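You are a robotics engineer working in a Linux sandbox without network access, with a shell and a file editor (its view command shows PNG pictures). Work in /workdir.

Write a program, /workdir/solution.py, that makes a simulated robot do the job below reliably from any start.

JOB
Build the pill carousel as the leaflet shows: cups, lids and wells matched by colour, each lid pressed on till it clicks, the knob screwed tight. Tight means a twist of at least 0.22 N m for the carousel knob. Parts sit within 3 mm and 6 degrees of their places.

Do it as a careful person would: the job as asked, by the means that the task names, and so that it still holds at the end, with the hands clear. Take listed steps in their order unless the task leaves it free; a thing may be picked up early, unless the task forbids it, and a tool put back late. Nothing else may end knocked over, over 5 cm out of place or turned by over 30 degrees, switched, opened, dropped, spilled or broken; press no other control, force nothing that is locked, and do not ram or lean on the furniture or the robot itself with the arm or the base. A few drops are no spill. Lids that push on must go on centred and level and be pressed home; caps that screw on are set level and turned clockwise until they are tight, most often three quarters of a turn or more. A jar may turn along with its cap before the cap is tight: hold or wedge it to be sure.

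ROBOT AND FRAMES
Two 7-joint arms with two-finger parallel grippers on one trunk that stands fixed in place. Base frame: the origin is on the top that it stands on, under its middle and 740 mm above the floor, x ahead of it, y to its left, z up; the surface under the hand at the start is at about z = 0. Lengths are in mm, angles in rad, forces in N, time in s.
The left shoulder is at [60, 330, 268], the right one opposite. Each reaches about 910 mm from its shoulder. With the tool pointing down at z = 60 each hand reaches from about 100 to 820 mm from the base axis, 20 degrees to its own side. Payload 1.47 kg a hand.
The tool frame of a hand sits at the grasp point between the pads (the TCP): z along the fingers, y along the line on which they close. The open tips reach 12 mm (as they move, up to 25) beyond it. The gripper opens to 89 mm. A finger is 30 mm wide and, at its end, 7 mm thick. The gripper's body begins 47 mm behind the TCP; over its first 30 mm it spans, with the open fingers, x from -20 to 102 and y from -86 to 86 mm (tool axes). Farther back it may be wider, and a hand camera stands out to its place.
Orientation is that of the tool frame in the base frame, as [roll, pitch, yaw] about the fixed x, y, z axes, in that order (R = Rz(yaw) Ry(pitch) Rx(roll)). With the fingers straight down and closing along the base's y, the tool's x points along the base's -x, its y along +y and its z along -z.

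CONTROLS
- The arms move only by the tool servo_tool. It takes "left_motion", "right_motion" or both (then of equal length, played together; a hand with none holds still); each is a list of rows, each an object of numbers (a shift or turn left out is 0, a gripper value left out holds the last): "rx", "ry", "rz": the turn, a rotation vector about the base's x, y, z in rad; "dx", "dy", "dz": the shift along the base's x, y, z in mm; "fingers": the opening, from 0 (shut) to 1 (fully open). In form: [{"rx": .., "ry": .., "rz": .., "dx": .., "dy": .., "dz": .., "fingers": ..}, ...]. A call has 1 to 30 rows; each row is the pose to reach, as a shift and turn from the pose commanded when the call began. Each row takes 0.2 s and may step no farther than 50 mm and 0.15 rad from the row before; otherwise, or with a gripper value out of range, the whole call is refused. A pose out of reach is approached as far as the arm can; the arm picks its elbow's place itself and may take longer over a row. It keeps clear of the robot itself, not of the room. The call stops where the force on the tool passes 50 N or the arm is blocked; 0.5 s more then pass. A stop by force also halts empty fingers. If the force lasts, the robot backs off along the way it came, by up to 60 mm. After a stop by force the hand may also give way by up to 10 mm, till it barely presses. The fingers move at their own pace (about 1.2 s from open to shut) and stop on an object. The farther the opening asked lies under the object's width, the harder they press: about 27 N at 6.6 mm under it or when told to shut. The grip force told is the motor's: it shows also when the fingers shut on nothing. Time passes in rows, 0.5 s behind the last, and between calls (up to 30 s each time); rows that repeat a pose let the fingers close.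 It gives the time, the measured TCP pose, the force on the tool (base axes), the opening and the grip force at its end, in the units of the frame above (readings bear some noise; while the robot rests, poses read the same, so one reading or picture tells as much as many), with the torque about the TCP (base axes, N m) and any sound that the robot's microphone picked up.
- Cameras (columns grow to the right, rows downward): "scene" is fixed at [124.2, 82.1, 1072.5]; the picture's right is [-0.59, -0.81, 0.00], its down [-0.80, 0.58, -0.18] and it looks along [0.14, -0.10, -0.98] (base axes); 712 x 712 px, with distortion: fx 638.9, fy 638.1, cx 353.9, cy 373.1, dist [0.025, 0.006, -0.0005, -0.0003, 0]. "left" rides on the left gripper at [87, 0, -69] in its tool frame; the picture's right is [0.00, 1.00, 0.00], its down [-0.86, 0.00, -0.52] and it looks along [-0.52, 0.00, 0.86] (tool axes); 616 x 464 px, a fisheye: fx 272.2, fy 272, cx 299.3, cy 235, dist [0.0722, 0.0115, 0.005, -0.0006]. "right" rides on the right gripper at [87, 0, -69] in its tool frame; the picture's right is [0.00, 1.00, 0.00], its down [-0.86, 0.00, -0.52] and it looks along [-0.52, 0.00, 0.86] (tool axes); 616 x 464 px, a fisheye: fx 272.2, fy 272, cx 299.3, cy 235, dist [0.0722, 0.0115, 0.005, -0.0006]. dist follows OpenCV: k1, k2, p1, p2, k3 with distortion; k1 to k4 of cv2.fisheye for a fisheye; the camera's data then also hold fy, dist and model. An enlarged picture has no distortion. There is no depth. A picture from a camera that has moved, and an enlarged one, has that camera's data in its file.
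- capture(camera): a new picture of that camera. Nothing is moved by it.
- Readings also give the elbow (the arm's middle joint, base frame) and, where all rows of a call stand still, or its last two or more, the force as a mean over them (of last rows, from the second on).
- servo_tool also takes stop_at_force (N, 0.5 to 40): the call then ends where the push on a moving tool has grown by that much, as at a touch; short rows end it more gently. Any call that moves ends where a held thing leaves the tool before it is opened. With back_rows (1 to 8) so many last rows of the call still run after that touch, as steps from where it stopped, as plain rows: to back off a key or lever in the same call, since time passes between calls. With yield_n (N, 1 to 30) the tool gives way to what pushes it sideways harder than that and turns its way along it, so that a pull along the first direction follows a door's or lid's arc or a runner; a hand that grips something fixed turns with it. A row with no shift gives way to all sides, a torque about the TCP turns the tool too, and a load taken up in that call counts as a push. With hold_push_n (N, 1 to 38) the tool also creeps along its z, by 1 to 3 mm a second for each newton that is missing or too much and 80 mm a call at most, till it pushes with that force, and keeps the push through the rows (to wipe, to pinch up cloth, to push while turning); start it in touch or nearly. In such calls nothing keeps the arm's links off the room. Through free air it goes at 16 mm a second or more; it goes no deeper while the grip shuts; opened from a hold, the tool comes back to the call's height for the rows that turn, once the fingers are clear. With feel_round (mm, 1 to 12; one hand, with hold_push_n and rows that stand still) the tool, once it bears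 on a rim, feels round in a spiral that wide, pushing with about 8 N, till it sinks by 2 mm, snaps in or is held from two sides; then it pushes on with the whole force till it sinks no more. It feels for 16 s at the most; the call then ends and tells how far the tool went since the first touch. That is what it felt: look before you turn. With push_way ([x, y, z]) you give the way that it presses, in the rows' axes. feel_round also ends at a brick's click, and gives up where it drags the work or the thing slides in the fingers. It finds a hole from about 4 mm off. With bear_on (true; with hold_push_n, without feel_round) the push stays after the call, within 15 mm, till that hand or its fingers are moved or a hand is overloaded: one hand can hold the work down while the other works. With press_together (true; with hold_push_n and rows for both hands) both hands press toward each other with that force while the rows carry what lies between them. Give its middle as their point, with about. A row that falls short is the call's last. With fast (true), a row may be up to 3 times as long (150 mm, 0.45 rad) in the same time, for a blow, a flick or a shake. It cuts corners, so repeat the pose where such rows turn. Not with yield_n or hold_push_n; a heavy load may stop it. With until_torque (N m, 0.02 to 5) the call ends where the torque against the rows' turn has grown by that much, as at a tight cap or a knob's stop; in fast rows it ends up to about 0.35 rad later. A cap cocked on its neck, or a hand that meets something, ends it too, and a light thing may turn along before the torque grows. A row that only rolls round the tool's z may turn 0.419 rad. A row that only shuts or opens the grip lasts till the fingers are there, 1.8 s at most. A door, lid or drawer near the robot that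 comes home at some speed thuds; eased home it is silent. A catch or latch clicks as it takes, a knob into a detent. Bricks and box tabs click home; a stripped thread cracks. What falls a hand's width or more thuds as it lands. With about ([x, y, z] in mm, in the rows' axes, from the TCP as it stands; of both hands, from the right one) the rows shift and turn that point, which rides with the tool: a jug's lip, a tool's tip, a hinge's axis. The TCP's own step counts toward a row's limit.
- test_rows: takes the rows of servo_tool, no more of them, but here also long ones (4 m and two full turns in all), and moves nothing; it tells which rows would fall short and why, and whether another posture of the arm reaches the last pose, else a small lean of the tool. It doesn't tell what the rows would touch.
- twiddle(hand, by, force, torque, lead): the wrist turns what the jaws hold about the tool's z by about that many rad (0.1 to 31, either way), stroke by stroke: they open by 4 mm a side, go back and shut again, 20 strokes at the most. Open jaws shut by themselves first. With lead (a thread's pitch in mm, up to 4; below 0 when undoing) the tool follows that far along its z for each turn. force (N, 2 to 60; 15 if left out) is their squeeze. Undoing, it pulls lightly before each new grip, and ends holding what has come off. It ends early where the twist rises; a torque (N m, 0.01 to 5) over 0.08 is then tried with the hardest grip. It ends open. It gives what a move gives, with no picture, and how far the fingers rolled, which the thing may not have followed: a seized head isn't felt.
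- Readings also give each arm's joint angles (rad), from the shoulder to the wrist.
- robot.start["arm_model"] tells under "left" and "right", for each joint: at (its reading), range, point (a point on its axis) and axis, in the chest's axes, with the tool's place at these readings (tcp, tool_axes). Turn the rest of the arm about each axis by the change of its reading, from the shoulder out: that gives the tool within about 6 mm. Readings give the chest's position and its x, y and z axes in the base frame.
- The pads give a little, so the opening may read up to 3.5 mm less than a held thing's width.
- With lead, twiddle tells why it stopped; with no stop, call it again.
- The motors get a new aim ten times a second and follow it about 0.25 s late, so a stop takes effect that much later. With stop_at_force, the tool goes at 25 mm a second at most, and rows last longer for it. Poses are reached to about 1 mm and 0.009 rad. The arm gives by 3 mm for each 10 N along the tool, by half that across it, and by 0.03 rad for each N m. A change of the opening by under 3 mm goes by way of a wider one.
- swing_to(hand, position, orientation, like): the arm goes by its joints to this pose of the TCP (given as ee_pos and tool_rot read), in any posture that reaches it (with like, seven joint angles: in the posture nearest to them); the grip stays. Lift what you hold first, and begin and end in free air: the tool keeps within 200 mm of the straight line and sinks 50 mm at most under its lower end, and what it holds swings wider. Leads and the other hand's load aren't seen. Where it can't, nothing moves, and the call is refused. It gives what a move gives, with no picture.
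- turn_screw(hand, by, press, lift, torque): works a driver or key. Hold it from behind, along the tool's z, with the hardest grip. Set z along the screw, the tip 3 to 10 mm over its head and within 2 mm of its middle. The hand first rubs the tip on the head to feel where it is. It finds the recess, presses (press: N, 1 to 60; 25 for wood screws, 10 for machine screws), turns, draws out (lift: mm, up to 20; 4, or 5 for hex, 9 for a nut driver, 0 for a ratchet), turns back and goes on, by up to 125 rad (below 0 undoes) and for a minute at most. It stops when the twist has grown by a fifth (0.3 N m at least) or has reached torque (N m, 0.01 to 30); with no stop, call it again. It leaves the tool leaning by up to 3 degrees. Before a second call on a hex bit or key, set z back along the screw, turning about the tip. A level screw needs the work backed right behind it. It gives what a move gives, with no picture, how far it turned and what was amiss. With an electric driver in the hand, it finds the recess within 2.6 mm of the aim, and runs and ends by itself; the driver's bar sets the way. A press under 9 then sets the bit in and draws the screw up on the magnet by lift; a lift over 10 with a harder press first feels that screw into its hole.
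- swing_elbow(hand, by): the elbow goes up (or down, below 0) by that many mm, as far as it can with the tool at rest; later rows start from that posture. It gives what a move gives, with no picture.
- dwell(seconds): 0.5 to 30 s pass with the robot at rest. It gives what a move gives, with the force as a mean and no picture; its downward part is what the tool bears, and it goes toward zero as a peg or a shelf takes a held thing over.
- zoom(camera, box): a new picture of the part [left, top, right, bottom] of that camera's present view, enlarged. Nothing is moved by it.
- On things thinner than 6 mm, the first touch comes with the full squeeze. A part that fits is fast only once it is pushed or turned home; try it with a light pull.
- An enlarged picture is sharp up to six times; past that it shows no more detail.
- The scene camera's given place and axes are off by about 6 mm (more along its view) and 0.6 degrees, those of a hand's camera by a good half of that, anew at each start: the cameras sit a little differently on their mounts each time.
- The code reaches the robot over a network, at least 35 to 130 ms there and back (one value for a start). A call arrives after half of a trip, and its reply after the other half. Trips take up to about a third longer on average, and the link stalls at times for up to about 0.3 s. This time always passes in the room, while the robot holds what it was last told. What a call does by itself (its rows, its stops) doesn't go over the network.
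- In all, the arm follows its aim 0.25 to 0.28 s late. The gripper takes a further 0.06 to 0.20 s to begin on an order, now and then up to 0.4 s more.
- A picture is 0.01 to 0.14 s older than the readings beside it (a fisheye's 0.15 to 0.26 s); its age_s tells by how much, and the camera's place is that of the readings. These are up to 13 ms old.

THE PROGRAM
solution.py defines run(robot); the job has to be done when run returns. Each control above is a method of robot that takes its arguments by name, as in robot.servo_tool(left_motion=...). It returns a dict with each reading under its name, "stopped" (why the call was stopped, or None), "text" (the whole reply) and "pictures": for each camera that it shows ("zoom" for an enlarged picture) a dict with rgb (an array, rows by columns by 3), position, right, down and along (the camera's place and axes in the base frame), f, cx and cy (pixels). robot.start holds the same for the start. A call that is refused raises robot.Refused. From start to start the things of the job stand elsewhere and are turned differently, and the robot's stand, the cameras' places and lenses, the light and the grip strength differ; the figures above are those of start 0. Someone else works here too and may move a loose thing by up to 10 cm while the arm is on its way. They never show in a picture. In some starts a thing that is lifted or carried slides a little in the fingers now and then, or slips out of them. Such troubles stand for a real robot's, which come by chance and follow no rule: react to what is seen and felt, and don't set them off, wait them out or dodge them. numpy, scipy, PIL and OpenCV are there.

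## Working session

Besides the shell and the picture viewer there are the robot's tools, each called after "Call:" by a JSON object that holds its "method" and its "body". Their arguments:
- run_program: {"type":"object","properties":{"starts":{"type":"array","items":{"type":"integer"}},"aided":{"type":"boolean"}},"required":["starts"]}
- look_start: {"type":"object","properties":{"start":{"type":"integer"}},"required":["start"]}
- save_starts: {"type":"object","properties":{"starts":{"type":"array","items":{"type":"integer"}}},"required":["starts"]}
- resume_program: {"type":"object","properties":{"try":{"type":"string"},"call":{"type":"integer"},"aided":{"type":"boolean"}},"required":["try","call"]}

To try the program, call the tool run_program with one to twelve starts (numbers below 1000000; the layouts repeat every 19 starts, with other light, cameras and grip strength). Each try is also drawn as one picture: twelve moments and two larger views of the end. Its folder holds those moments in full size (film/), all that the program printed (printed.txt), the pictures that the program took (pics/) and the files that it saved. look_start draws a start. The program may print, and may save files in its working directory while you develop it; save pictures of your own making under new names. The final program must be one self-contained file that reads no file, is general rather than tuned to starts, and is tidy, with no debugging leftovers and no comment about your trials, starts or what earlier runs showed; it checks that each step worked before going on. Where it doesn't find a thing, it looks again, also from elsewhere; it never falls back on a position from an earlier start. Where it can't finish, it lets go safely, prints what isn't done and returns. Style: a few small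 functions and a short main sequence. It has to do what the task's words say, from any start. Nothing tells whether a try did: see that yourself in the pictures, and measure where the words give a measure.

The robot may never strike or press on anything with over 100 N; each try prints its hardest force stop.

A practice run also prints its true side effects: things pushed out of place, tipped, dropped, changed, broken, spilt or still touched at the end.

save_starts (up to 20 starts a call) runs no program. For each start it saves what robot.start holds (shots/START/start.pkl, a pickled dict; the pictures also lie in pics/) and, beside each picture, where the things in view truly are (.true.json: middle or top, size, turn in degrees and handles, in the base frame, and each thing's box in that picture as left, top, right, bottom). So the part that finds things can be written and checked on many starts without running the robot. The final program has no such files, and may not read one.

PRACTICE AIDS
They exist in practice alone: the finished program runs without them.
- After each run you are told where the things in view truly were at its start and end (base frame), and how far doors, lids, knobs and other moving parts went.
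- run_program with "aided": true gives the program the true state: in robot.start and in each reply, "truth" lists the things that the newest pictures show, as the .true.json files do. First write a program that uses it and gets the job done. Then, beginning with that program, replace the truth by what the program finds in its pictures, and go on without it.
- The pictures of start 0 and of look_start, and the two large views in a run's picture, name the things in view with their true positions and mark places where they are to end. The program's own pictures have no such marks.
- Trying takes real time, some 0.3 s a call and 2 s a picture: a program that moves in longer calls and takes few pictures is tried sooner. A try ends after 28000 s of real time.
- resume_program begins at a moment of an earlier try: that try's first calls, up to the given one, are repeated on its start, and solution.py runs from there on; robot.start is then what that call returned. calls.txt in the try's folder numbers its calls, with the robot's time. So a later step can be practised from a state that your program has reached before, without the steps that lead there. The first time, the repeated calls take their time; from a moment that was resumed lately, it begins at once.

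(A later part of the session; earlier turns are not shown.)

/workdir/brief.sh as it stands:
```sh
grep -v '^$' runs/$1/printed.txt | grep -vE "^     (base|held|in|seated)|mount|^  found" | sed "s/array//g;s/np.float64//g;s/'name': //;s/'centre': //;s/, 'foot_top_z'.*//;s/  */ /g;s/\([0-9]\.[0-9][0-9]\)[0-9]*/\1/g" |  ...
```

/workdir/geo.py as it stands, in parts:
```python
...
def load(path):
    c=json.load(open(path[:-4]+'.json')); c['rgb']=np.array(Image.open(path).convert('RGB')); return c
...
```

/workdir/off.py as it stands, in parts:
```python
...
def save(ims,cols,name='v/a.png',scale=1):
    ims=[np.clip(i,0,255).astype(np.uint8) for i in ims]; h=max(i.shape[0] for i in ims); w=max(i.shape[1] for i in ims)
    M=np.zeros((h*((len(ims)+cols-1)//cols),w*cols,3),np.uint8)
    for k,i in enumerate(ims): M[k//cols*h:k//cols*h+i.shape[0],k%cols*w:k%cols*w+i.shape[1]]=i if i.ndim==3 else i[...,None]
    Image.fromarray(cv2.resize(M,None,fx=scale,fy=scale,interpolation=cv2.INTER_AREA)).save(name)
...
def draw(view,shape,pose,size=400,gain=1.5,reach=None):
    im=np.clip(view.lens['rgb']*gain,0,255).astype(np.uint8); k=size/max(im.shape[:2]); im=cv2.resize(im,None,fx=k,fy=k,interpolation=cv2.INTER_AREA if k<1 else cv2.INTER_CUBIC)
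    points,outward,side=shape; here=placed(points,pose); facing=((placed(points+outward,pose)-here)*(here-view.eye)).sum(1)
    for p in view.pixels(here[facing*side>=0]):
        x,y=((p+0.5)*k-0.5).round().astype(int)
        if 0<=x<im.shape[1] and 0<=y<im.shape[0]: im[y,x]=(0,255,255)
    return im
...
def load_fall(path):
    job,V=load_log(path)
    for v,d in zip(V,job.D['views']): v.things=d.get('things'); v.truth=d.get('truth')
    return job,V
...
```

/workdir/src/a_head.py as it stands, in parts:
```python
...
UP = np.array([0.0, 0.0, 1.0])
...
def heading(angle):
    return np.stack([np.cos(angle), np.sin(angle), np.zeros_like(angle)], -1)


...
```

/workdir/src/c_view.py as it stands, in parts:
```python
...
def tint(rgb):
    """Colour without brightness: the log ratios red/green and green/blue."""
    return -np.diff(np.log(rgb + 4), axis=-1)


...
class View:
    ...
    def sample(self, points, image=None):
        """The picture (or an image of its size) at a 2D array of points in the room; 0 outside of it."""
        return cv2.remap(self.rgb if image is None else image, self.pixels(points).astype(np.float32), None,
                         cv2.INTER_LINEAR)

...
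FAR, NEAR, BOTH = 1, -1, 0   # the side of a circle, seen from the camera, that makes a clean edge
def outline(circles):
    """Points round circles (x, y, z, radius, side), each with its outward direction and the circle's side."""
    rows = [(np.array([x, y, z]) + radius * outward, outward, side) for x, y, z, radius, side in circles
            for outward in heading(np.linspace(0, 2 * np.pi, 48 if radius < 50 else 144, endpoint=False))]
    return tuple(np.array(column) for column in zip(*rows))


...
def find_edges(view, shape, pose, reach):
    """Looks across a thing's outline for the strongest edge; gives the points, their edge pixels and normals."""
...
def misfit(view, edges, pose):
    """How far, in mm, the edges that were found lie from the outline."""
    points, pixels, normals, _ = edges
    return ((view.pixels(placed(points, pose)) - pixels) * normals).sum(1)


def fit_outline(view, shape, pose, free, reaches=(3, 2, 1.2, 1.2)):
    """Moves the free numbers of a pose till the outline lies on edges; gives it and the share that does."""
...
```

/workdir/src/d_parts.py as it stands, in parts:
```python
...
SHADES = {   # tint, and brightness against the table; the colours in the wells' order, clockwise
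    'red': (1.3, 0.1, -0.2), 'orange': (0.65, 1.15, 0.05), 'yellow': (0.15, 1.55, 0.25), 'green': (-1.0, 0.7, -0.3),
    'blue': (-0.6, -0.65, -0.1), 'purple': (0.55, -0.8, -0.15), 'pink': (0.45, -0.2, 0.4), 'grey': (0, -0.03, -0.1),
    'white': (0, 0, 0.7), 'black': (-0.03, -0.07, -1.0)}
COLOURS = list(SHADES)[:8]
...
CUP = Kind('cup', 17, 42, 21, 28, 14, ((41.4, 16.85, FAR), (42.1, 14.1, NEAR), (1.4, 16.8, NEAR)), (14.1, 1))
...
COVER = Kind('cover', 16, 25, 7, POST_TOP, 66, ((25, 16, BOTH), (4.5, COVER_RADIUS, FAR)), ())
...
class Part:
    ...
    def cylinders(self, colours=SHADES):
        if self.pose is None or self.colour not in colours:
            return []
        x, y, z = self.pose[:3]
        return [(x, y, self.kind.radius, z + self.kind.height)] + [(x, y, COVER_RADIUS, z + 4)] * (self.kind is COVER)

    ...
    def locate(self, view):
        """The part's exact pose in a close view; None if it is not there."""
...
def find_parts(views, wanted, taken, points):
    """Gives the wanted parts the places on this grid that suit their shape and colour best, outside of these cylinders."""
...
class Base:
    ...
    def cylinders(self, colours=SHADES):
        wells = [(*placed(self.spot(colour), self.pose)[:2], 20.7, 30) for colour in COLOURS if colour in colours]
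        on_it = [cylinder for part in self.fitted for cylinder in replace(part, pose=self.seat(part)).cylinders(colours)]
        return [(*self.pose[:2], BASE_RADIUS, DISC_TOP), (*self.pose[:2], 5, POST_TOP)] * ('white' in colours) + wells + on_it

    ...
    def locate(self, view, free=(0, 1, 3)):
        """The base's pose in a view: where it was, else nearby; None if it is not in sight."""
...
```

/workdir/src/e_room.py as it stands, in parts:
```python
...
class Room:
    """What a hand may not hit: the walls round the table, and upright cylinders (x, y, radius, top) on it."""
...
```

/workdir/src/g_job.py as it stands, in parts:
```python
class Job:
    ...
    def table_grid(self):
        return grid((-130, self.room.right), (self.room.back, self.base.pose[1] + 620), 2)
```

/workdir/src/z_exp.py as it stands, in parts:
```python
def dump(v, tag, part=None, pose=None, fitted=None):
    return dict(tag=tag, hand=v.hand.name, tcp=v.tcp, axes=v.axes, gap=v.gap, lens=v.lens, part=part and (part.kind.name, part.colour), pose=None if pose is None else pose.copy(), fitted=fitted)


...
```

Call:
{"method": "run_program", "body": {"starts": [31,33,34,35,36,37], "aided": true}}

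```text
start 31: the program ran to its end; ended at 637 s after 268 calls; force stops 0; side effects: none; picture: runs/033_start31/film.png
truly, at the start (base frame, mm): carousel base middle [317.0, -178.0, 50.0], turned -92.0 degrees; red pill cup middle [401.0, 108.0, 21.0], turned -163.0 degrees; orange pill cup middle [465.0, 0.0, 21.0], turned 1.0 degrees; yellow pill cup middle [391.0, 42.0, 21.0], turned 11.0 degrees; green pill cup middle [506.0, 134.0, 21.0], turned 102.0 degrees; blue pill cup middle [326.0, 161.0, 21.0], turned 99.0 degrees; purple pill cup middle [205.0, -19.0, 21.0], turned 95.0 degrees; pink pill cup middle [503.0, 196.0, 21.0], turned -93.0 degrees; grey pill cup middle [282.0, 89.0, 21.0], turned -153.0 degrees; spacer sleeve middle [229.0, 167.0, 26.0], turned -172.0 degrees; carousel cover middle [653.0, 74.0, 13.0], turned -103.0 degrees; red cup lid middle [393.0, -330.0, 7.0], turned -81.0 degrees; orange cup lid middle [390.0, -557.0, 7.0], turned -8.0 degrees; yellow cup lid middle [517.0, -425.0, 7.0], turned -89.0 degrees; green cup lid middle [253.0, -331.0, 7.0], turned -101.0 degrees; blue cup lid middle [185.0, -415.0, 7.0], turned -51.0 degrees
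truly, at the end (base frame, mm): carousel base middle [317.0, -178.0, 50.0], turned -92.0 degrees; red pill cup middle [401.0, 108.0, 21.0], turned -163.0 degrees; orange pill cup middle [136.0, -272.0, 17.0], turned -103.0 degrees; yellow pill cup middle [391.0, 42.0, 21.0], turned 11.0 degrees; green pill cup middle [506.0, 134.0, 21.0], turned 102.0 degrees; blue pill cup middle [326.0, 161.0, 21.0], turned 99.0 degrees; purple pill cup middle [205.0, -19.0, 21.0], turned 95.0 degrees; pink pill cup middle [140.0, 108.0, 17.0], turned 86.0 degrees; grey pill cup middle [293.0, -195.0, 35.0], turned -153.0 degrees; spacer sleeve middle [315.0, -45.0, 12.0], turned -85.0 degrees; carousel cover middle [657.0, 76.0, 13.0], turned -100.0 degrees; red cup lid middle [393.0, -330.0, 7.0], turned -81.0 degrees; orange cup lid middle [288.0, -53.0, 17.0], turned -52.0 degrees; yellow cup lid middle [517.0, -425.0, 7.0], turned -89.0 degrees; green cup lid middle [253.0, -331.0, 7.0], turned -101.0 degrees; blue cup lid middle [185.0, -415.0, 7.0], turned -51.0 degrees





































































































































































































































































































































































































































































































































































































































































































































































































































































































































































































































































































































































































































































































































































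
































































































































































































































































































































































































































































































































































































































































































































































































































































































































































































































































































































































































END 637.0 1973.793752193451 0

start 33: the program crashed; ended at 709 s after 261 calls; force stops 0; side effects: pc cover is still touched; picture: runs/033_start33/film.png
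truly, at the start (base frame, mm): carousel base middle [274.0, 21.0, 50.0], turned -95.0 degrees; red pill cup middle [263.0, 407.0, 21.0], turned 93.0 degrees; orange pill cup middle [461.0, 232.0, 21.0], turned -92.0 degrees; yellow pill cup middle [433.0, 167.0, 21.0], turned -53.0 degrees; green pill cup middle [474.0, 314.0, 21.0], turned 105.0 degrees; blue pill cup middle [343.0, 199.0, 21.0], turned -63.0 degrees; purple pill cup middle [180.0, 187.0, 21.0], turned 90.0 degrees; pink pill cup middle [333.0, 286.0, 21.0], turned 62.0 degrees; grey pill cup middle [248.0, 181.0, 21.0], turned 148.0 degrees; spacer sleeve middle [396.0, 361.0, 26.0], turned 20.0 degrees; carousel cover middle [627.0, 234.0, 13.0], turned -77.0 degrees; red cup lid middle [381.0, -133.0, 7.0], turned -76.0 degrees; orange cup lid middle [314.0, -323.0, 7.0], turned 118.0 degrees; yellow cup lid middle [459.0, -220.0, 7.0], turned -148.0 degrees; green cup lid middle [254.0, -148.0, 7.0], turned -99.0 degrees; blue cup lid middle [221.0, -271.0, 7.0], turned -79.0 degrees
truly, at the end (base frame, mm): carousel base middle [274.0, 21.0, 50.0], turned -95.0 degrees; red pill cup middle [263.0, 407.0, 21.0], turned 93.0 degrees; orange pill cup middle [369.0, -365.0, 21.0], turned -140.0 degrees; yellow pill cup middle [433.0, 167.0, 21.0], turned -53.0 degrees; green pill cup middle [474.0, 314.0, 21.0], turned 105.0 degrees; blue pill cup middle [343.0, 199.0, 21.0], turned -63.0 degrees; purple pill cup middle [180.0, 187.0, 21.0], turned 90.0 degrees; pink pill cup middle [456.0, -352.0, 17.0], turned 53.0 degrees; grey pill cup middle [307.0, 471.0, 17.0], turned 165.0 degrees; spacer sleeve middle [469.0, 85.0, 12.0], turned -124.0 degrees; carousel cover middle [323.0, 555.0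, 318.0], turned -32.0 degrees; red cup lid middle [381.0, -133.0, 7.0], turned -76.0 degrees; orange cup lid middle [405.0, 234.0, 7.0], turned 112.0 degrees; yellow cup lid middle [459.0, -220.0, 7.0], turned -148.0 degrees; green cup lid middle [254.0, -148.0, 7.0], turned -99.0 degrees; blue cup lid middle [221.0, -271.0, 7.0], turned -79.0 degrees


















































































































































































































































































































































































































































































































































































































































































































































































































































































































































































































































































































































































































































































































































































































































































































































































































































































































































































































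END 708.6 2184.6574687957764 0
Traceback (most recent call last):
  File "solution.py", line 1501, in run
    drop(job, part, mode, rng)
    ~~~~^^^^^^^^^^^^^^^^^^^^^^
  File "solution.py", line 1470, in drop
    spot = spots[rng.integers(len(spots))][:3] + (125 + k / 8) * UP
                 ~~~~~~~~~~~~^^^^^^^^^^^^
  File "numpy/random/_generator.pyx", line 677, in numpy.random._generator.Generator.integers
  File "numpy/random/_bounded_integers.pyx", line 1334, in numpy.random._bounded_integers._rand_int64
ValueError: high <= 0

start 34: the program ran to its end; ended at 683 s after 297 calls; force stops 0; side effects: none; picture: runs/033_start34/film.png
truly, at the start (base frame, mm): carousel base middle [338.0, 27.0, 50.0], turned -90.0 degrees; red pill cup middle [185.0, 303.0, 21.0], turned -67.0 degrees; orange pill cup middle [403.0, 239.0, 21.0], turned 98.0 degrees; yellow pill cup middle [279.0, 171.0, 21.0], turned -108.0 degrees; green pill cup middle [353.0, 320.0, 21.0], turned -86.0 degrees; blue pill cup middle [347.0, 196.0, 21.0], turned -81.0 degrees; purple pill cup middle [145.0, 95.0, 21.0], turned -72.0 degrees; pink pill cup middle [366.0, 398.0, 21.0], turned -118.0 degrees; grey pill cup middle [157.0, 208.0, 21.0], turned -21.0 degrees; spacer sleeve middle [478.0, 82.0, 26.0], turned -119.0 degrees; carousel cover middle [612.0, 299.0, 13.0], turned -169.0 degrees; red cup lid middle [366.0, -144.0, 7.0], turned -100.0 degrees; orange cup lid middle [225.0, -226.0, 7.0], turned -87.0 degrees; yellow cup lid middle [468.0, -219.0, 7.0], turned -52.0 degrees; green cup lid middle [149.0, -95.0, 7.0], turned -172.0 degrees; blue cup lid middle [271.0, -371.0, 7.0], turned 169.0 degrees
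truly, at the end (base frame, mm): carousel base middle [338.0, 27.0, 50.0], turned -90.0 degrees; red pill cup middle [185.0, 303.0, 21.0], turned -67.0 degrees; orange pill cup middle [481.0, 367.0, 21.0], turned 132.0 degrees; yellow pill cup middle [279.0, 171.0, 21.0], turned -108.0 degrees; green pill cup middle [353.0, 320.0, 21.0], turned -86.0 degrees; blue pill cup middle [347.0, 196.0, 21.0], turned -81.0 degrees; purple pill cup middle [145.0, 95.0, 21.0], turned -72.0 degrees; pink pill cup middle [226.0, -154.0, 17.0], turned -96.0 degrees; grey pill cup middle [347.0, 5.0, 31.0], turned -41.0 degrees; spacer sleeve middle [445.0, 215.0, 12.0], turned 106.0 degrees; carousel cover middle [612.0, 299.0, 13.0], turned -169.0 degrees; red cup lid middle [366.0, -144.0, 7.0], turned -100.0 degrees; orange cup lid middle [225.0, -226.0, 7.0], turned -87.0 degrees; yellow cup lid middle [468.0, -219.0, 7.0], turned -52.0 degrees; green cup lid middle [149.0, -95.0, 7.0], turned -172.0 degrees; blue cup lid middle [271.0, -371.0, 7.0], turned 169.0 degrees







































































































































































































































































































































































































































































































































































































































































































































































































































































































































































































































































































































































































































































































































































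





























































































































































































































































































































































































































































































































































































































































































































































































































































































































































































































































































































































































END 682.6 2069.2872397899628 0

start 35: the program crashed; ended at 545 s after 231 calls; force stops 0; side effects: pc sleeve on the floor; pc cover is still touched; picture: runs/033_start35/film.png
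truly, at the start (base frame, mm): carousel base middle [293.0, -30.0, 50.0], turned -90.0 degrees; red pill cup middle [166.0, 315.0, 21.0], turned -54.0 degrees; orange pill cup middle [331.0, 137.0, 21.0], turned 139.0 degrees; yellow pill cup middle [273.0, 124.0, 21.0], turned -84.0 degrees; green pill cup middle [442.0, 270.0, 21.0], turned -113.0 degrees; blue pill cup middle [321.0, 232.0, 21.0], turned -106.0 degrees; purple pill cup middle [179.0, 136.0, 21.0], turned 150.0 degrees; pink pill cup middle [262.0, 305.0, 21.0], turned 76.0 degrees; grey pill cup middle [166.0, 251.0, 21.0], turned 95.0 degrees; spacer sleeve middle [459.0, 104.0, 26.0], turned -176.0 degrees; carousel cover middle [595.0, 262.0, 13.0], turned -9.0 degrees; red cup lid middle [220.0, -199.0, 7.0], turned -19.0 degrees; orange cup lid middle [295.0, -317.0, 7.0], turned -93.0 degrees; yellow cup lid middle [362.0, -300.0, 7.0], turned -57.0 degrees; green cup lid middle [123.0, -198.0, 7.0], turned 152.0 degrees; blue cup lid middle [174.0, -434.0, 7.0], turned 8.0 degrees
truly, at the end (base frame, mm): carousel base middle [293.0, -30.0, 50.0], turned -90.0 degrees; red pill cup middle [166.0, 315.0, 21.0], turned -54.0 degrees; orange pill cup middle [451.0, -412.0, 17.0], turned -3.0 degrees; yellow pill cup middle [273.0, 124.0, 21.0], turned -84.0 degrees; green pill cup middle [441.0, 277.0, 21.0], turned -115.0 degrees; blue pill cup middle [321.0, 232.0, 21.0], turned -106.0 degrees; purple pill cup middle [179.0, 136.0, 21.0], turned 150.0 degrees; pink pill cup middle [470.0, 205.0, 17.0], turned -137.0 degrees; grey pill cup middle [215.0, 194.0, 21.0], turned 95.0 degrees; carousel cover middle [323.0, 552.0, 316.0], turned 38.0 degrees; red cup lid middle [220.0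, -199.0, 7.0], turned -19.0 degrees; orange cup lid middle [459.0, 94.0, 7.0], turned -144.0 degrees; yellow cup lid middle [362.0, -300.0, 7.0], turned -57.0 degrees; green cup lid middle [123.0, -198.0, 7.0], turned 152.0 degrees; blue cup lid middle [174.0, -434.0, 7.0], turned 8.0 degrees; purple cup lid middle [290.0, -250.0, 7.0], turned -96.0 degrees


















































































































































































































































































































































































































































































































































































































































































































































































































































































































































































































































































































































































































































































































































































































































































































































































































































































































































































































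END 544.6 1238.2220339775085 0
Traceback (most recent call last):
  File "solution.py", line 1501, in run
    drop(job, part, mode, rng)
    ~~~~^^^^^^^^^^^^^^^^^^^^^^
  File "solution.py", line 1470, in drop
    spot = spots[rng.integers(len(spots))][:3] + (125 + k / 8) * UP
                 ~~~~~~~~~~~~^^^^^^^^^^^^
  File "numpy/random/_generator.pyx", line 677, in numpy.random._generator.Generator.integers
  File "numpy/random/_bounded_integers.pyx", line 1334, in numpy.random._bounded_integers._rand_int64
ValueError: high <= 0

start 36: the program ran to its end; ended at 581 s after 258 calls; force stops 0; side effects: none; picture: runs/033_start36/film.png
truly, at the start (base frame, mm): carousel base middle [333.0, -258.0, 50.0], turned -88.0 degrees; red pill cup middle [137.0, 45.0, 21.0], turned -140.0 degrees; orange pill cup middle [437.0, -8.0, 21.0], turned 138.0 degrees; yellow pill cup middle [319.0, -97.0, 21.0], turned -85.0 degrees; green pill cup middle [370.0, 106.0, 21.0], turned -137.0 degrees; blue pill cup middle [315.0, -24.0, 21.0], turned -141.0 degrees; purple pill cup middle [145.0, -189.0, 21.0], turned -121.0 degrees; pink pill cup middle [407.0, -72.0, 21.0], turned -179.0 degrees; grey pill cup middle [208.0, -27.0, 21.0], turned -26.0 degrees; spacer sleeve middle [419.0, -404.0, 26.0], turned 54.0 degrees; carousel cover middle [616.0, 16.0, 13.0], turned 145.0 degrees; red cup lid middle [360.0, -423.0, 7.0], turned -102.0 degrees; orange cup lid middle [356.0, -585.0, 7.0], turned -71.0 degrees; yellow cup lid middle [463.0, -529.0, 7.0], turned 107.0 degrees; green cup lid middle [292.0, -435.0, 7.0], turned 155.0 degrees; blue cup lid middle [139.0, -561.0, 7.0], turned -153.0 degrees
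truly, at the end (base frame, mm): carousel base middle [333.0, -258.0, 50.0], turned -88.0 degrees; red pill cup middle [137.0, 45.0, 21.0], turned -140.0 degrees; orange pill cup middle [272.0, -495.0, 17.0], turned 22.0 degrees; yellow pill cup middle [319.0, -97.0, 21.0], turned -85.0 degrees; green pill cup middle [370.0, 106.0, 21.0], turned -137.0 degrees; blue pill cup middle [319.0, -22.0, 21.0], turned -166.0 degrees; purple pill cup middle [139.0, -193.0, 21.0], turned -139.0 degrees; pink pill cup middle [173.0, 51.0, 17.0], turned 168.0 degrees; grey pill cup middle [251.0, -261.0, 49.0], turned -17.0 degrees; spacer sleeve middle [299.0, -252.0, 32.0], turned 18.0 degrees; carousel cover middle [616.0, 16.0, 13.0], turned 145.0 degrees; red cup lid middle [360.0, -423.0, 7.0], turned -102.0 degrees; orange cup lid middle [407.0, -546.0, 7.0], turned -95.0 degrees; yellow cup lid middle [463.0, -529.0, 7.0], turned 107.0 degrees; green cup lid middle [292.0, -435.0, 7.0], turned 155.0 degrees; blue cup lid middle [139.0, -561.0, 7.0], turned -153.0 degrees

































































































































































































































































































































































































































































































































































































































































































































































































































































































































































































































































































































































































































































































































































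



































































































































































































































































































































































































































































































































































































































































































































































































































































































































































































































































































































































































END 581.0 2212.1519060134888 0

start 37: the program ran to its end; ended at 659 s after 282 calls; force stops 0; side effects: none; picture: runs/033_start37/film.png
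truly, at the start (base frame, mm): carousel base middle [327.0, -72.0, 50.0], turned -88.0 degrees; red pill cup middle [288.0, 206.0, 21.0], turned -150.0 degrees; orange pill cup middle [462.0, 167.0, 21.0], turned -81.0 degrees; yellow pill cup middle [442.0, 84.0, 21.0], turned 104.0 degrees; green pill cup middle [459.0, 271.0, 21.0], turned -96.0 degrees; blue pill cup middle [364.0, 130.0, 21.0], turned -121.0 degrees; purple pill cup middle [231.0, 84.0, 21.0], turned 118.0 degrees; pink pill cup middle [385.0, 212.0, 21.0], turned -140.0 degrees; grey pill cup middle [218.0, 201.0, 21.0], turned -114.0 degrees; spacer sleeve middle [309.0, 278.0, 26.0], turned -51.0 degrees; carousel cover middle [635.0, 169.0, 13.0], turned 39.0 degrees; red cup lid middle [332.0, -235.0, 7.0], turned -85.0 degrees; orange cup lid middle [313.0, -401.0, 7.0], turned 117.0 degrees; yellow cup lid middle [407.0, -311.0, 7.0], turned -98.0 degrees; green cup lid middle [237.0, -260.0, 7.0], turned -141.0 degrees; blue cup lid middle [144.0, -432.0, 7.0], turned -32.0 degrees
truly, at the end (base frame, mm): carousel base middle [327.0, -72.0, 50.0], turned -88.0 degrees; red pill cup middle [288.0, 206.0, 21.0], turned -150.0 degrees; orange pill cup middle [355.0, -78.0, 35.0], turned 145.0 degrees; yellow pill cup middle [442.0, 84.0, 21.0], turned 104.0 degrees; green pill cup middle [459.0, 271.0, 21.0], turned -96.0 degrees; blue pill cup middle [364.0, 130.0, 21.0], turned -121.0 degrees; purple pill cup middle [231.0, 84.0, 21.0], turned 118.0 degrees; pink pill cup middle [488.0, 28.0, 17.0], turned 169.0 degrees; grey pill cup middle [175.0, -575.0, 21.0], turned -48.0 degrees; spacer sleeve middle [465.0, -31.0, 12.0], turned 127.0 degrees; carousel cover middle [407.0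, -103.0, 60.0], turned 75.0 degrees; red cup lid middle [332.0, -235.0, 7.0], turned -85.0 degrees; orange cup lid middle [405.0, 198.0, 7.0], turned -36.0 degrees; yellow cup lid middle [407.0, -311.0, 7.0], turned -98.0 degrees; green cup lid middle [237.0, -260.0, 7.0], turned -141.0 degrees; blue cup lid middle [144.0, -432.0, 7.0], turned -32.0 degrees























































































































































































































































































































































































































































































































































































































































































































































































































































































































































































































































































































































































































































































































































































































































































































































































































































































































































































































































































































































































































































































































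














































































































































































































































































































































































































































END 658.5 979.4485840797424 0
```

```bash
cd /workdir; for s in 31 33 34 35 36 37; do echo == $s; grep -E "TROUBLE|DROP |TRUTH close|leeway|DROPPED" runs/033_start$s/printed.txt | grep -v "is not in the fingers" | sed "s/'name': //;s/'centre': //;s/, 'foot_top_z'.*//;s/  */ /g;s/TRUTH close//;s/\[[-0-9. ]*\] tilt.*//" | tr '\n' ' ' | sed 's/DROP /\n/g'; echo; done
```

```text
== 31

the grey cup base    {'grey pill cup', [293.0, -195.0, 35.0], 'yaw': -153.0, 'tilt': 0 
the grey lid real  
the white sleeve flip    {'spacer sleeve', [314.0, -31.0, 12.0], 'yaw': -85.0, 'tilt': 90 
the black knob side  
the pink cup flip    {'pink pill cup', [140.0, 108.0, 17.0], 'yaw': 86.0, 'tilt': 90 
the orange lid flip    {'orange cup lid', [288.0, -53.0, 17.0], 'yaw': -52.0, 'tilt': 37 
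the orange cup base    {'orange pill cup', [136.0, -272.0, 17.0], 'yaw': -103.0, 'tilt': 90 DROPPED the pink lid is not where it was 
the white cover real    {'carousel cover', [657.0, 76.0, 13.0], 'yaw': -100.0, 'tilt': 0 
== 33

the grey cup flip    {'grey pill cup', [307.0, 471.0, 17.0], 'yaw': 165.0, 'tilt': 90 
the grey lid real  
the white sleeve real    {'spacer sleeve', [469.0, 85.0, 12.0], 'yaw': -124.0, 'tilt': 90 
the black knob side  
the pink cup side    {'pink pill cup', [456.0, -352.0, 17.0], 'yaw': 53.0, 'tilt': 90 
the orange lid flip    {'orange cup lid', [405.0, 234.0, 7.0], 'yaw': 112.0, 'tilt': 0 
the orange cup side    {'orange pill cup', [369.0, -365.0, 21.0], 'yaw': -140.0, 'tilt': 0 
the pink lid flip  
== 34

the grey cup base    {'grey pill cup', [347.0, 5.0, 31.0], 'yaw': -41.0, 'tilt': 90 
the grey lid side  
the white sleeve real    {'spacer sleeve', [445.0, 215.0, 12.0], 'yaw': 106.0, 'tilt': 90 
the black knob real  
the pink cup real    {'pink pill cup', [226.0, -154.0, 17.0], 'yaw': -96.0, 'tilt': 90 DROPPED the orange lid is not where it was   {'orange cup lid', [225.0, -226.0, 7.0], 'yaw': -87.0, 'tilt': 0 
the orange cup side    {'orange pill cup', [481.0, 367.0, 21.0], 'yaw': 132.0, 'tilt': 0 
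the pink lid base  DROPPED the white cover is not where it was   {'carousel cover', [612.0, 299.0, 13.0], 'yaw': -169.0, 'tilt': 0 
== 35
DROPPED the grey cup is not where it was   {'grey pill cup', [215.0, 194.0, 21.0], 'yaw': 95.0, 'tilt': 0 
the grey lid flip  
the white sleeve base    {'spacer sleeve', [-120.0, -89.0, -714.0], 'yaw': 62.0, 'tilt': 0 
the black knob base  
the pink cup flip    {'pink pill cup', [470.0, 205.0, 17.0], 'yaw': -137.0, 'tilt': 90 
the orange lid real    {'orange cup lid', [459.0, 94.0, 7.0], 'yaw': -144.0, 'tilt': 0 
the orange cup side    {'orange pill cup', [451.0, -412.0, 17.0], 'yaw': -3.0, 'tilt': 90 
the pink lid side  
== 36

the grey cup base    {'grey pill cup', [252.0, -261.0, 49.0], 'yaw': -18.0, 'tilt': 0 
the grey lid side  
the white sleeve base    {'spacer sleeve', [299.0, -252.0, 32.0], 'yaw': 17.0, 'tilt': 75 
the black knob side  
the pink cup real    {'pink pill cup', [173.0, 51.0, 17.0], 'yaw': 168.0, 'tilt': 91 
the orange lid real    {'orange cup lid', [407.0, -546.0, 7.0], 'yaw': -95.0, 'tilt': 0 
the orange cup base    {'orange pill cup', [272.0, -495.0, 17.0], 'yaw': 22.0, 'tilt': 90 
the pink lid base  DROPPED the white cover is not where it was   {'carousel cover', [616.0, 16.0, 13.0], 'yaw': 145.0, 'tilt': 0 
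== 37

the grey cup side    {'grey pill cup', [175.0, -575.0, 21.0], 'yaw': -48.0, 'tilt': 0 
the grey lid flip  
the white sleeve flip    {'spacer sleeve', [480.0, -50.0, 12.0], 'yaw': -38.0, 'tilt': 90 
the black knob base  
the pink cup side    {'pink pill cup', [467.0, -8.0, 26.0], 'yaw': -173.0, 'tilt': 33 
the orange lid flip    {'orange cup lid', [438.0, 186.0, 20.0], 'yaw': -170.0, 'tilt': 63 
the orange cup base    {'orange pill cup', [355.0, -78.0, 35.0], 'yaw': 145.0, 'tilt': 0 
the pink lid flip  
the white cover base    {'carousel cover', [407.0, -103.0, 60.0], 'yaw': 75.0, 'tilt': 33 
```

```bash
cd /workdir; export OMP_NUM_THREADS=1; python - <<'E'
from off import *
ims=[]
for s,name in ((34,'the white cover'),(36,'the white cover'),(34,'the orange lid'),(31,'the pink lid')):
    job,V=load_fall(f'runs/033_start{s}')
    T=[v for v in V if v.tag=='take' and str(v.part)==name]
    for v in T:
        v.part.pose=v.pose; print(s,name,v.pose,v.part.locate(v),v.part.note,v.tcp,v.axes[2]); ims.append(draw(v,v.part.outline(),v.pose,400))
save(ims,3)
E
grep found runs/033_start3[46]/printed.txt
```

```text
34 the white cover [616. 298.   0.   0.   0.   0.] None (0.39, 0.04) [616.1 298.  175.5] [ 0. -0. -1.]
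36 the white cover [618.  20.   0.   0.   0.   0.] None (0.4, 0.03) [618.2  19.9 175. ] [ 0.  0. -1.]
34 the orange lid [ 226. -224.    0.    0.    0.    0.] None (0.74, 1.53) [ 226.1 -223.8   84.6] [ 0.  0. -1.]
31 the pink lid [ 508. -284.    0.    0.    0.    0.] None (0.36, 0.4) [ 509.3 -284.1   84.2] [ 0.  0. -1.]
runs/033_start34/printed.txt:  found grc:0.51 yec:0.60 orc:0.59 rec:0.51 grc:0.68 pic:0.68 puc:0.65 blc:0.66 grl:0.80 yel:0.79 orl:0.77 rel:0.86 grl:0.77 pil:0.85 pul:0.85 bll:0.74 whs:0.83 whc:0.56 blk:0.85
runs/033_start36/printed.txt:  found grc:0.44 yec:0.63 orc:0.54 rec:0.47 grc:0.69 pic:0.70 puc:0.63 blc:0.37 grl:0.81 yel:0.78 orl:0.66 rel:0.80 grl:0.70 pil:0.82 pul:0.79 bll:0.64 whs:0.78 whc:0.43 blk:0.75
```

View /workdir/v/a.png

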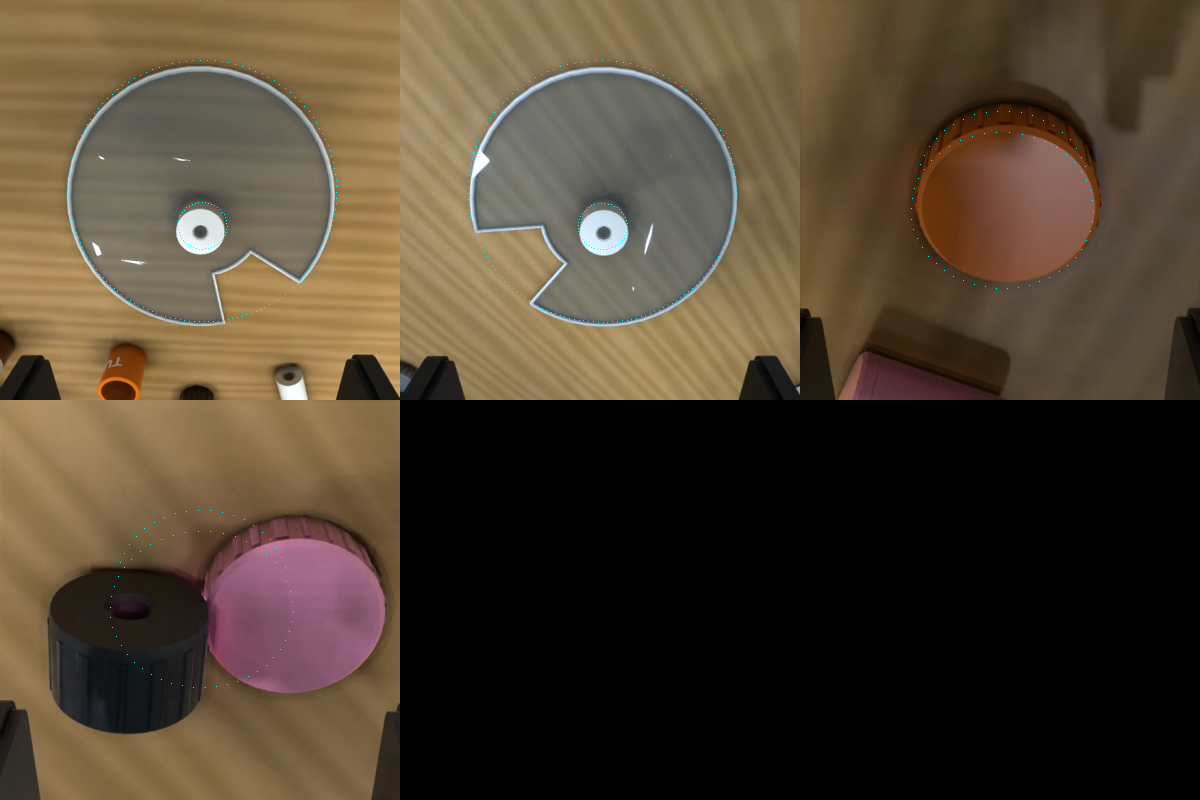

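```bash
cd /workdir; export OMP_NUM_THREADS=1; cat > t11.py <<'E'
from off import *
import glob
S=[]
for path in sorted(glob.glob('runs/029_*')+glob.glob('runs/033_*')):
    job,V=load_fall(path)
    S+=[(path[-7:],v) for v in V if v.part and v.part.kind is COVER and v.tag in('take','held')]
for name,v in S:
    out=[]
    hub=outline([(0,0,25,16,BOTH)])
    fits=[fit_outline(v,hub,v.pose+np.r_[sh,0,0,0,0],[0,1]) for sh in ((0,0),(4,0),(-4,0),(0,4),(0,-4))]
    p,s=max(fits,key=lambda f:f[1])
    full=fit_outline(v,v.part.outline(),p,[0,1])[1]
    prof=[]
    for r in np.arange(86,95.1,1.):
        e=find_edges(v,outline([(0,0,4.5,r,FAR)]),p,0.9); prof.append(int(100*(abs(misfit(v,e,p))<0.5).sum()/max(e[-1],1)))
    print(name,v.tag,'hub %.2f full %.2f'%(s,full),prof,e[-1])
E
python t11.py
```

```text
start19 take hub 1.00 full 0.39 [11, 23, 10, 17, 83, 2, 43, 59, 0, 13] 144
start19 take hub 1.00 full 0.38 [17, 20, 9, 31, 75, 2, 47, 61, 0, 14] 144
start19 take hub 0.85 full 0.85 [0, 0, 0, 0, 0, 0, 0, 0, 0, 0] 0
start19 held hub 0.62 full 0.68 [12, 21, 26, 29, 31, 41, 47, 19, 4, 13] 115
start20 take hub 1.00 full 0.55 [10, 36, 13, 24, 75, 0, 47, 55, 0, 13] 144
start20 take hub 0.96 full 0.96 [0, 0, 0, 0, 0, 0, 0, 0, 0, 0] 0
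start20 held hub 0.75 full 0.54 [21, 29, 35, 36, 27, 53, 51, 16, 26, 23] 117
start21 take hub 1.00 full 0.55 [14, 25, 11, 31, 70, 0, 47, 56, 0, 13] 144
start21 take hub 0.83 full 0.81 [0, 0, 0, 0, 0, 0, 0, 0, 0, 0] 0
start21 held hub 0.68 full 0.62 [19, 19, 26, 44, 38, 30, 53, 18, 15, 13] 115
start22 take hub 1.00 full 0.57 [10, 34, 10, 19, 85, 1, 43, 61, 0, 14] 144
start22 take hub 1.00 full 1.00 [0, 0, 0, 0, 0, 0, 0, 0, 0, 0] 0
start22 held hub 0.86 full 0.75 [12, 9, 18, 26, 35, 35, 47, 44, 5, 21] 118
start23 take hub 1.00 full 0.45 [9, 29, 6, 23, 76, 1, 43, 70, 0, 6] 144
start23 take hub 1.00 full 1.00 [0, 0, 0, 0, 0, 0, 0, 0, 0, 0] 0
start23 held hub 0.73 full 0.77 [7, 17, 27, 21, 41, 24, 38, 40, 0, 10] 119
start24 take hub 1.00 full 0.59 [18, 33, 13, 26, 81, 0, 52, 45, 0, 17] 144
start24 take hub 1.00 full 1.00 [0, 0, 0, 0, 0, 0, 0, 0, 0, 0] 0
start24 held hub 0.81 full 0.59 [5, 16, 22, 31, 30, 29, 55, 5, 5, 9] 117
start25 take hub 1.00 full 0.56 [12, 23, 16, 29, 78, 2, 54, 42, 0, 18] 144
start25 take hub 0.90 full 0.90 [0, 0, 0, 0, 0, 0, 0, 0, 0, 0] 0
start25 take hub 1.00 full 0.60 [5, 18, 14, 24, 80, 0, 54, 40, 1, 22] 144
start25 take hub 0.83 full 0.81 [0, 0, 0, 0, 0, 0, 0, 0, 0, 0] 0
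start25 held hub 0.67 full 0.45 [20, 27, 41, 25, 42, 61, 37, 22, 10, 19] 116
start26 take hub 1.00 full 0.57 [6, 36, 13, 26, 70, 1, 41, 52, 0, 15] 144
start26 take hub 0.73 full 0.73 [0, 0, 0, 0, 0, 0, 0, 0, 0, 0] 0
start26 held hub 0.65 full 0.44 [23, 28, 32, 26, 52, 25, 24, 34, 15, 19] 118
start28 take hub 1.00 full 0.35 [15, 29, 7, 22, 79, 1, 50, 59, 0, 10] 144
start28 take hub 0.98 full 0.98 [0, 0, 0, 0, 0, 0, 0, 0, 0, 0] 0
start28 held hub 0.71 full 0.74 [11, 22, 15, 34, 37, 22, 52, 10, 3, 10] 116
start29 take hub 1.00 full 0.53 [17, 29, 19, 29, 75, 3, 43, 59, 1, 14] 144
start29 take hub 0.92 full 0.92 [0, 0, 0, 0, 0, 0, 0, 0, 0, 0] 0
start29 held hub 0.90 full 0.66 [14, 21, 41, 35, 21, 27, 64, 18, 2, 15] 113
start30 take hub 1.00 full 0.43 [13, 28, 13, 15, 80, 0, 47, 56, 0, 15] 144
start30 take hub 0.65 full 0.65 [0, 0, 0, 0, 0, 0, 0, 0, 0, 0] 0
start30 take hub 0.98 full 0.45 [15, 25, 14, 27, 71, 1, 44, 49, 0, 17] 144
start30 take hub 0.65 full 0.62 [0, 0, 0, 0, 0, 0, 0, 0, 0, 0] 0
start30 held hub 0.40 full 0.29 [28, 22, 41, 18, 30, 26, 36, 23, 29, 29] 117
start30 take hub 0.58 full 0.23 [6, 13, 23, 19, 18, 29, 25, 18, 18, 15] 144
start30 take hub 0.56 full 0.28 [3, 7, 25, 22, 21, 25, 21, 22, 15, 13] 144
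start30 take hub 0.71 full 0.27 [16, 17, 26, 16, 15, 17, 20, 17, 18, 27] 144
start30 take hub 0.77 full 0.26 [9, 20, 26, 22, 19, 12, 13, 13, 14, 36] 144
start30 take hub 0.48 full 0.28 [11, 3, 4, 9, 16, 34, 10, 39, 22, 19] 144
start30 take hub 0.52 full 0.26 [5, 5, 8, 7, 29, 31, 8, 39, 20, 20] 144
start30 take hub 0.56 full 0.34 [1, 6, 14, 24, 16, 14, 32, 24, 17, 25] 144
start31 take hub 1.00 full 0.54 [12, 25, 8, 27, 70, 3, 47, 58, 0, 9] 144
start31 take hub 0.85 full 0.85 [0, 0, 0, 0, 0, 0, 0, 0, 0, 0] 0
start33 take hub 1.00 full 0.56 [15, 23, 17, 30, 66, 2, 43, 55, 0, 12] 144
start33 take hub 0.75 full 0.75 [0, 0, 0, 0, 0, 0, 0, 0, 0, 0] 0
start34 take hub 1.00 full 0.40 [11, 23, 18, 13, 77, 4, 36, 70, 2, 16] 144
start35 take hub 1.00 full 0.59 [22, 29, 17, 34, 70, 1, 49, 49, 4, 19] 144
start35 take hub 0.77 full 0.77 [0, 0, 0, 0, 0, 0, 0, 0, 0, 0] 0
start36 take hub 1.00 full 0.39 [12, 13, 16, 29, 73, 3, 45, 57, 2, 14] 144
start37 take hub 1.00 full 0.59 [15, 25, 20, 30, 70, 0, 54, 46, 0, 18] 144
start37 take hub 0.98 full 0.98 [0, 0, 0, 0, 0, 0, 0, 0, 0, 0] 0
```

```bash
cd /workdir; export OMP_NUM_THREADS=1; sed -i 's/COVER = Kind(.cover., 16, 25, 7, POST_TOP, 66, ((25, 16, BOTH), (4.5, COVER_RADIUS, FAR)), ())/COVER = Kind('"'cover'"', 16, 25, 7, POST_TOP, 66, ((25, 16, BOTH),), ())/' src/d_parts.py; grep -n "^COVER =" src/d_parts.py; cat > t12.py <<'E'
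from off import *
import glob, off, collections
S=[]
for path in sorted(glob.glob('runs/029_*')+glob.glob('runs/033_*')):
    job,V=load_fall(path)
    for v in V:
        if v.part and v.tag=='take':
            fits=[fit_outline(v,v.part.outline(),v.pose+np.r_[sh,0,0,0,0],[0,1]) for sh in ((0,0),(4,0),(-4,0),(0,4),(0,-4))]
            p,s=max(fits,key=lambda f:f[1])
            if s>0.45:
                k=v.part.kind; centre,radius=p[:3]+k.height*UP,k.radius-(1.5 if k is CUP else 4)
                around=heading(np.arange(24)*np.pi/12)[None]
                S.append((path[-7:],k.name,v.part.colour,s,v.sample(centre+radius*around)[0],v.sample(centre*(1,1,0)+(radius+28)*around)[0],v.hand.white))
pickle.dump(S,open('/tmp/shades.pkl','wb'))
E
python t12.py; cat > t13.py <<'E'
from off import *
import collections
S=pickle.load(open('/tmp/shades.pkl','rb'))
for mode in ('median','dark8','sat8'):
    own=collections.defaultdict(list); wrong=collections.defaultdict(list)
    for name,kind,colour,s,ring,table,white in S:
        if mode=='dark8': ring=ring[ring.min(1).argsort()[:8]]
        if mode=='sat8': ring=ring[np.linalg.norm(tint(ring)-white,axis=1).argsort()[-8:]]
        sh=np.r_[np.median(tint(ring),axis=0)-white,np.log((np.median(ring.mean(1))+1)/(np.median(table.mean(1))+1))]
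        E={c:np.linalg.norm((sh-SHADES[c])*(1,1,0.6)) for c in (COLOURS if colour in COLOURS else [colour])}
        own[kind,colour].append(3*E[colour]-2*min(E.values()))
        wrong[kind,colour].append(min([3*E[c]-2*min(E.values()) for c in E if c!=colour],default=9))
    print(mode,' '.join('%s%s %.2f/%.2f'%(k[1][:4],k[0][0],max(own[k]),min(wrong[k])) for k in own))
d=collections.defaultdict(list)
for name,kind,colour,s,*_ in S: d[kind,colour].append(s)
print({k[1][:4]+k[0][0]:np.round(np.sort(v)[:2],2).tolist() for k,v in d.items()})
E
python t13.py
```

```text
28:COVER = Kind('cover', 16, 25, 7, POST_TOP, 66, ((25, 16, BOTH),), ())
median greec 0.56/3.48 yellc 0.45/1.40 oranc 0.52/1.33 redc 0.50/1.72 greyc 0.45/1.53 pinkc 0.44/0.74 purpc 0.57/1.70 bluec 0.54/2.37 greel 0.54/1.09 yelll 0.32/1.27 oranl 1.53/0.53 redl 0.34/2.35 greyl 0.33/0.93 pinkl 0.27/0.97 purpl 0.29/0.98 bluel 0.63/0.55 whits 0.65/9.00 whitc 0.28/9.00 black 0.45/9.00
dark8 greec 0.65/3.52 yellc 0.54/1.67 oranc 0.80/1.37 redc 0.53/1.79 greyc 0.52/1.71 pinkc 0.50/0.66 purpc 0.62/1.59 bluec 0.57/2.28 greel 0.43/2.08 yelll 0.51/1.25 oranl 0.55/1.26 redl 0.46/2.42 greyl 0.45/1.11 pinkl 0.38/0.73 purpl 0.36/1.43 bluel 0.45/2.14 whits 0.67/9.00 whitc 0.45/9.00 black 0.55/9.00
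sat8 greec 0.66/3.63 yellc 0.58/1.82 oranc 0.79/0.98 redc 0.52/2.06 greyc 0.50/1.66 pinkc 0.45/0.69 purpc 0.61/1.96 bluec 0.55/2.47 greel 0.43/2.06 yelll 0.50/1.64 oranl 0.55/1.13 redl 0.28/2.73 greyl 0.40/0.84 pinkl 0.27/1.02 purpl 0.35/1.43 bluel 0.43/2.22 whits 0.66/9.00 whitc 0.45/9.00 black 0.49/9.00
{'greec': [0.81, 0.81], 'yellc': [0.8, 0.83], 'oranc': [0.49, 0.79], 'redc': [0.76, 0.77], 'greyc': [0.69, 0.71], 'pinkc': [0.84, 0.84], 'purpc': [0.77, 0.77], 'bluec': [0.86, 0.88], 'greel': [0.68, 0.69], 'yelll': [0.84, 0.88], 'oranl': [0.74, 0.76], 'redl': [0.75, 0.77], 'greyl': [0.67, 0.68], 'pinkl': [0.81, 0.84], 'purpl': [0.76, 0.83], 'bluel': [0.72, 0.72], 'whits': [0.73, 0.79], 'whitc': [0.48, 0.52], 'black': [0.67, 0.67]}
```

```bash
cd /workdir; export OMP_NUM_THREADS=1; cat > t14.py <<'E'
from off import *
import off, glob, sys
old=off.shade
def new(view, centre, radius):
    around = heading(np.arange(24) * np.pi / 12)[None]
    ring, table = view.sample(centre + radius * around)[0], view.sample(centre * (1, 1, 0) + (radius + 28) * around)[0]
    if centre[2]==13: ring=ring[ring.min(1).argsort()[:8]]
    return np.r_[np.median(tint(ring), axis=0) - view.hand.white, np.log((np.median(ring.mean(1)) + 1) / (np.median(table.mean(1)) + 1))]
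for path in sorted(glob.glob('runs/029_*')+glob.glob('runs/033_*'))[int(sys.argv[1])::2]:
    job,V=load_fall(path); views=[v for v in V if v.tag=='survey']; job.room=Room(views,[])
    out=[]
    for f in (old,new):
        off.shade=f
        find_parts(views,job.parts,job.base.cylinders(),job.table_grid())
        out.append(([p.pose for p in job.parts],np.array([p.merit for p in job.parts])))
    print(path[-7:],all(np.allclose(a,b) for a,b in zip(out[0][0],out[1][0])),'cups %.2f lids %.2f -> %.2f rest'%(out[0][1][:8].min(),out[0][1][8:16].min(),out[1][1][8:16].min()),out[0][1][16:],flush=True)
E
python t14.py 0 > /tmp/a0 & python t14.py 1 > /tmp/a1; wait; cat /tmp/a0 /tmp/a1 | sort
```

```text
start19 True cups 0.39 lids 0.73 -> 0.72 rest [0.77 0.48 0.77]
start20 True cups 0.50 lids 0.68 -> 0.60 rest [0.72 0.48 0.77]
start21 True cups 0.40 lids 0.64 -> 0.68 rest [0.73 0.46 0.78]
start22 True cups 0.48 lids 0.66 -> 0.67 rest [0.73 0.51 0.69]
start23 True cups 0.21 lids 0.73 -> 0.70 rest [0.7  0.48 0.77]
start24 True cups 0.49 lids 0.71 -> 0.66 rest [0.81 0.54 0.76]
start25 True cups 0.51 lids 0.70 -> 0.71 rest [0.8  0.54 0.77]
start26 True cups 0.37 lids 0.61 -> 0.66 rest [0.8  0.57 0.77]
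start27 True cups 0.47 lids 0.62 -> 0.67 rest [0.72 0.55 0.74]
start28 True cups 0.44 lids 0.70 -> 0.67 rest [0.68 0.43 0.77]
start29 True cups 0.44 lids 0.72 -> 0.71 rest [0.83 0.54 0.81]
start30 True cups 0.46 lids 0.71 -> 0.72 rest [0.76 0.52 0.79]
start31 True cups 0.36 lids 0.61 -> 0.67 rest [0.73 0.48 0.76]
start33 True cups 0.43 lids 0.68 -> 0.70 rest [0.73 0.5  0.81]
start34 True cups 0.51 lids 0.74 -> 0.69 rest [0.83 0.56 0.85]
start35 True cups 0.37 lids 0.62 -> 0.62 rest [0.8  0.51 0.66]
start36 True cups 0.37 lids 0.64 -> 0.66 rest [0.78 0.43 0.75]
start37 True cups 0.45 lids 0.63 -> 0.64 rest [0.76 0.49 0.76]
```

```bash
cd /workdir; export OMP_NUM_THREADS=1; sed -i 's/    if centre\[2\]==13: ring=/    ring=/' t14.py; sed -i "s/'cups %.2f lids %.2f -> %.2f rest'%(out\[0\]\[1\]\[:8\].min(),out\[0\]\[1\]\[8:16\].min(),out\[1\]\[1\]\[8:16\].min()),out\[0\]\[1\]\[16:\]/out[0][1][:8],out[1][1][:8],out[1][1][16:]/" t14.py; python t14.py 0 > /tmp/a0 & python t14.py 1 > /tmp/a1; wait; cat /tmp/a0 /tmp/a1 | sort | head -8
```

```text
start19 True [0.55 0.49 0.49 0.39 0.71 0.66 0.64 0.65] [0.64 0.67 0.6  0.55 0.69 0.63 0.69 0.81] [0.76 0.43 0.78]
start20 True [0.55 0.61 0.61 0.5  0.7  0.68 0.63 0.61] [0.67 0.73 0.65 0.58 0.7  0.64 0.73 0.74] [0.7  0.49 0.76]
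start21 True [0.43 0.56 0.56 0.4  0.69 0.58 0.69 0.44] [0.65 0.69 0.6  0.58 0.69 0.54 0.76 0.73] [0.72 0.48 0.79]
start22 True [0.48 0.56 0.57 0.58 0.76 0.74 0.63 0.65] [0.66 0.7  0.64 0.71 0.75 0.71 0.73 0.78] [0.72 0.53 0.7 ]
start23 True [0.43 0.61 0.52 0.21 0.51 0.63 0.6  0.67] [0.67 0.74 0.62 0.44 0.47 0.62 0.74 0.73] [0.69 0.51 0.79]
start24 True [0.56 0.61 0.57 0.49 0.69 0.71 0.61 0.65] [0.74 0.69 0.65 0.65 0.67 0.7  0.64 0.81] [0.8  0.54 0.77]
start25 True [0.51 0.59 0.56 0.54 0.7  0.64 0.67 0.62] [0.72 0.7  0.61 0.7  0.65 0.62 0.8  0.78] [0.78 0.51 0.78]
start26 True [0.52 0.51 0.58 0.37 0.72 0.67 0.56 0.59] [0.67 0.7  0.65 0.52 0.74 0.66 0.65 0.76] [0.8  0.58 0.77]
```

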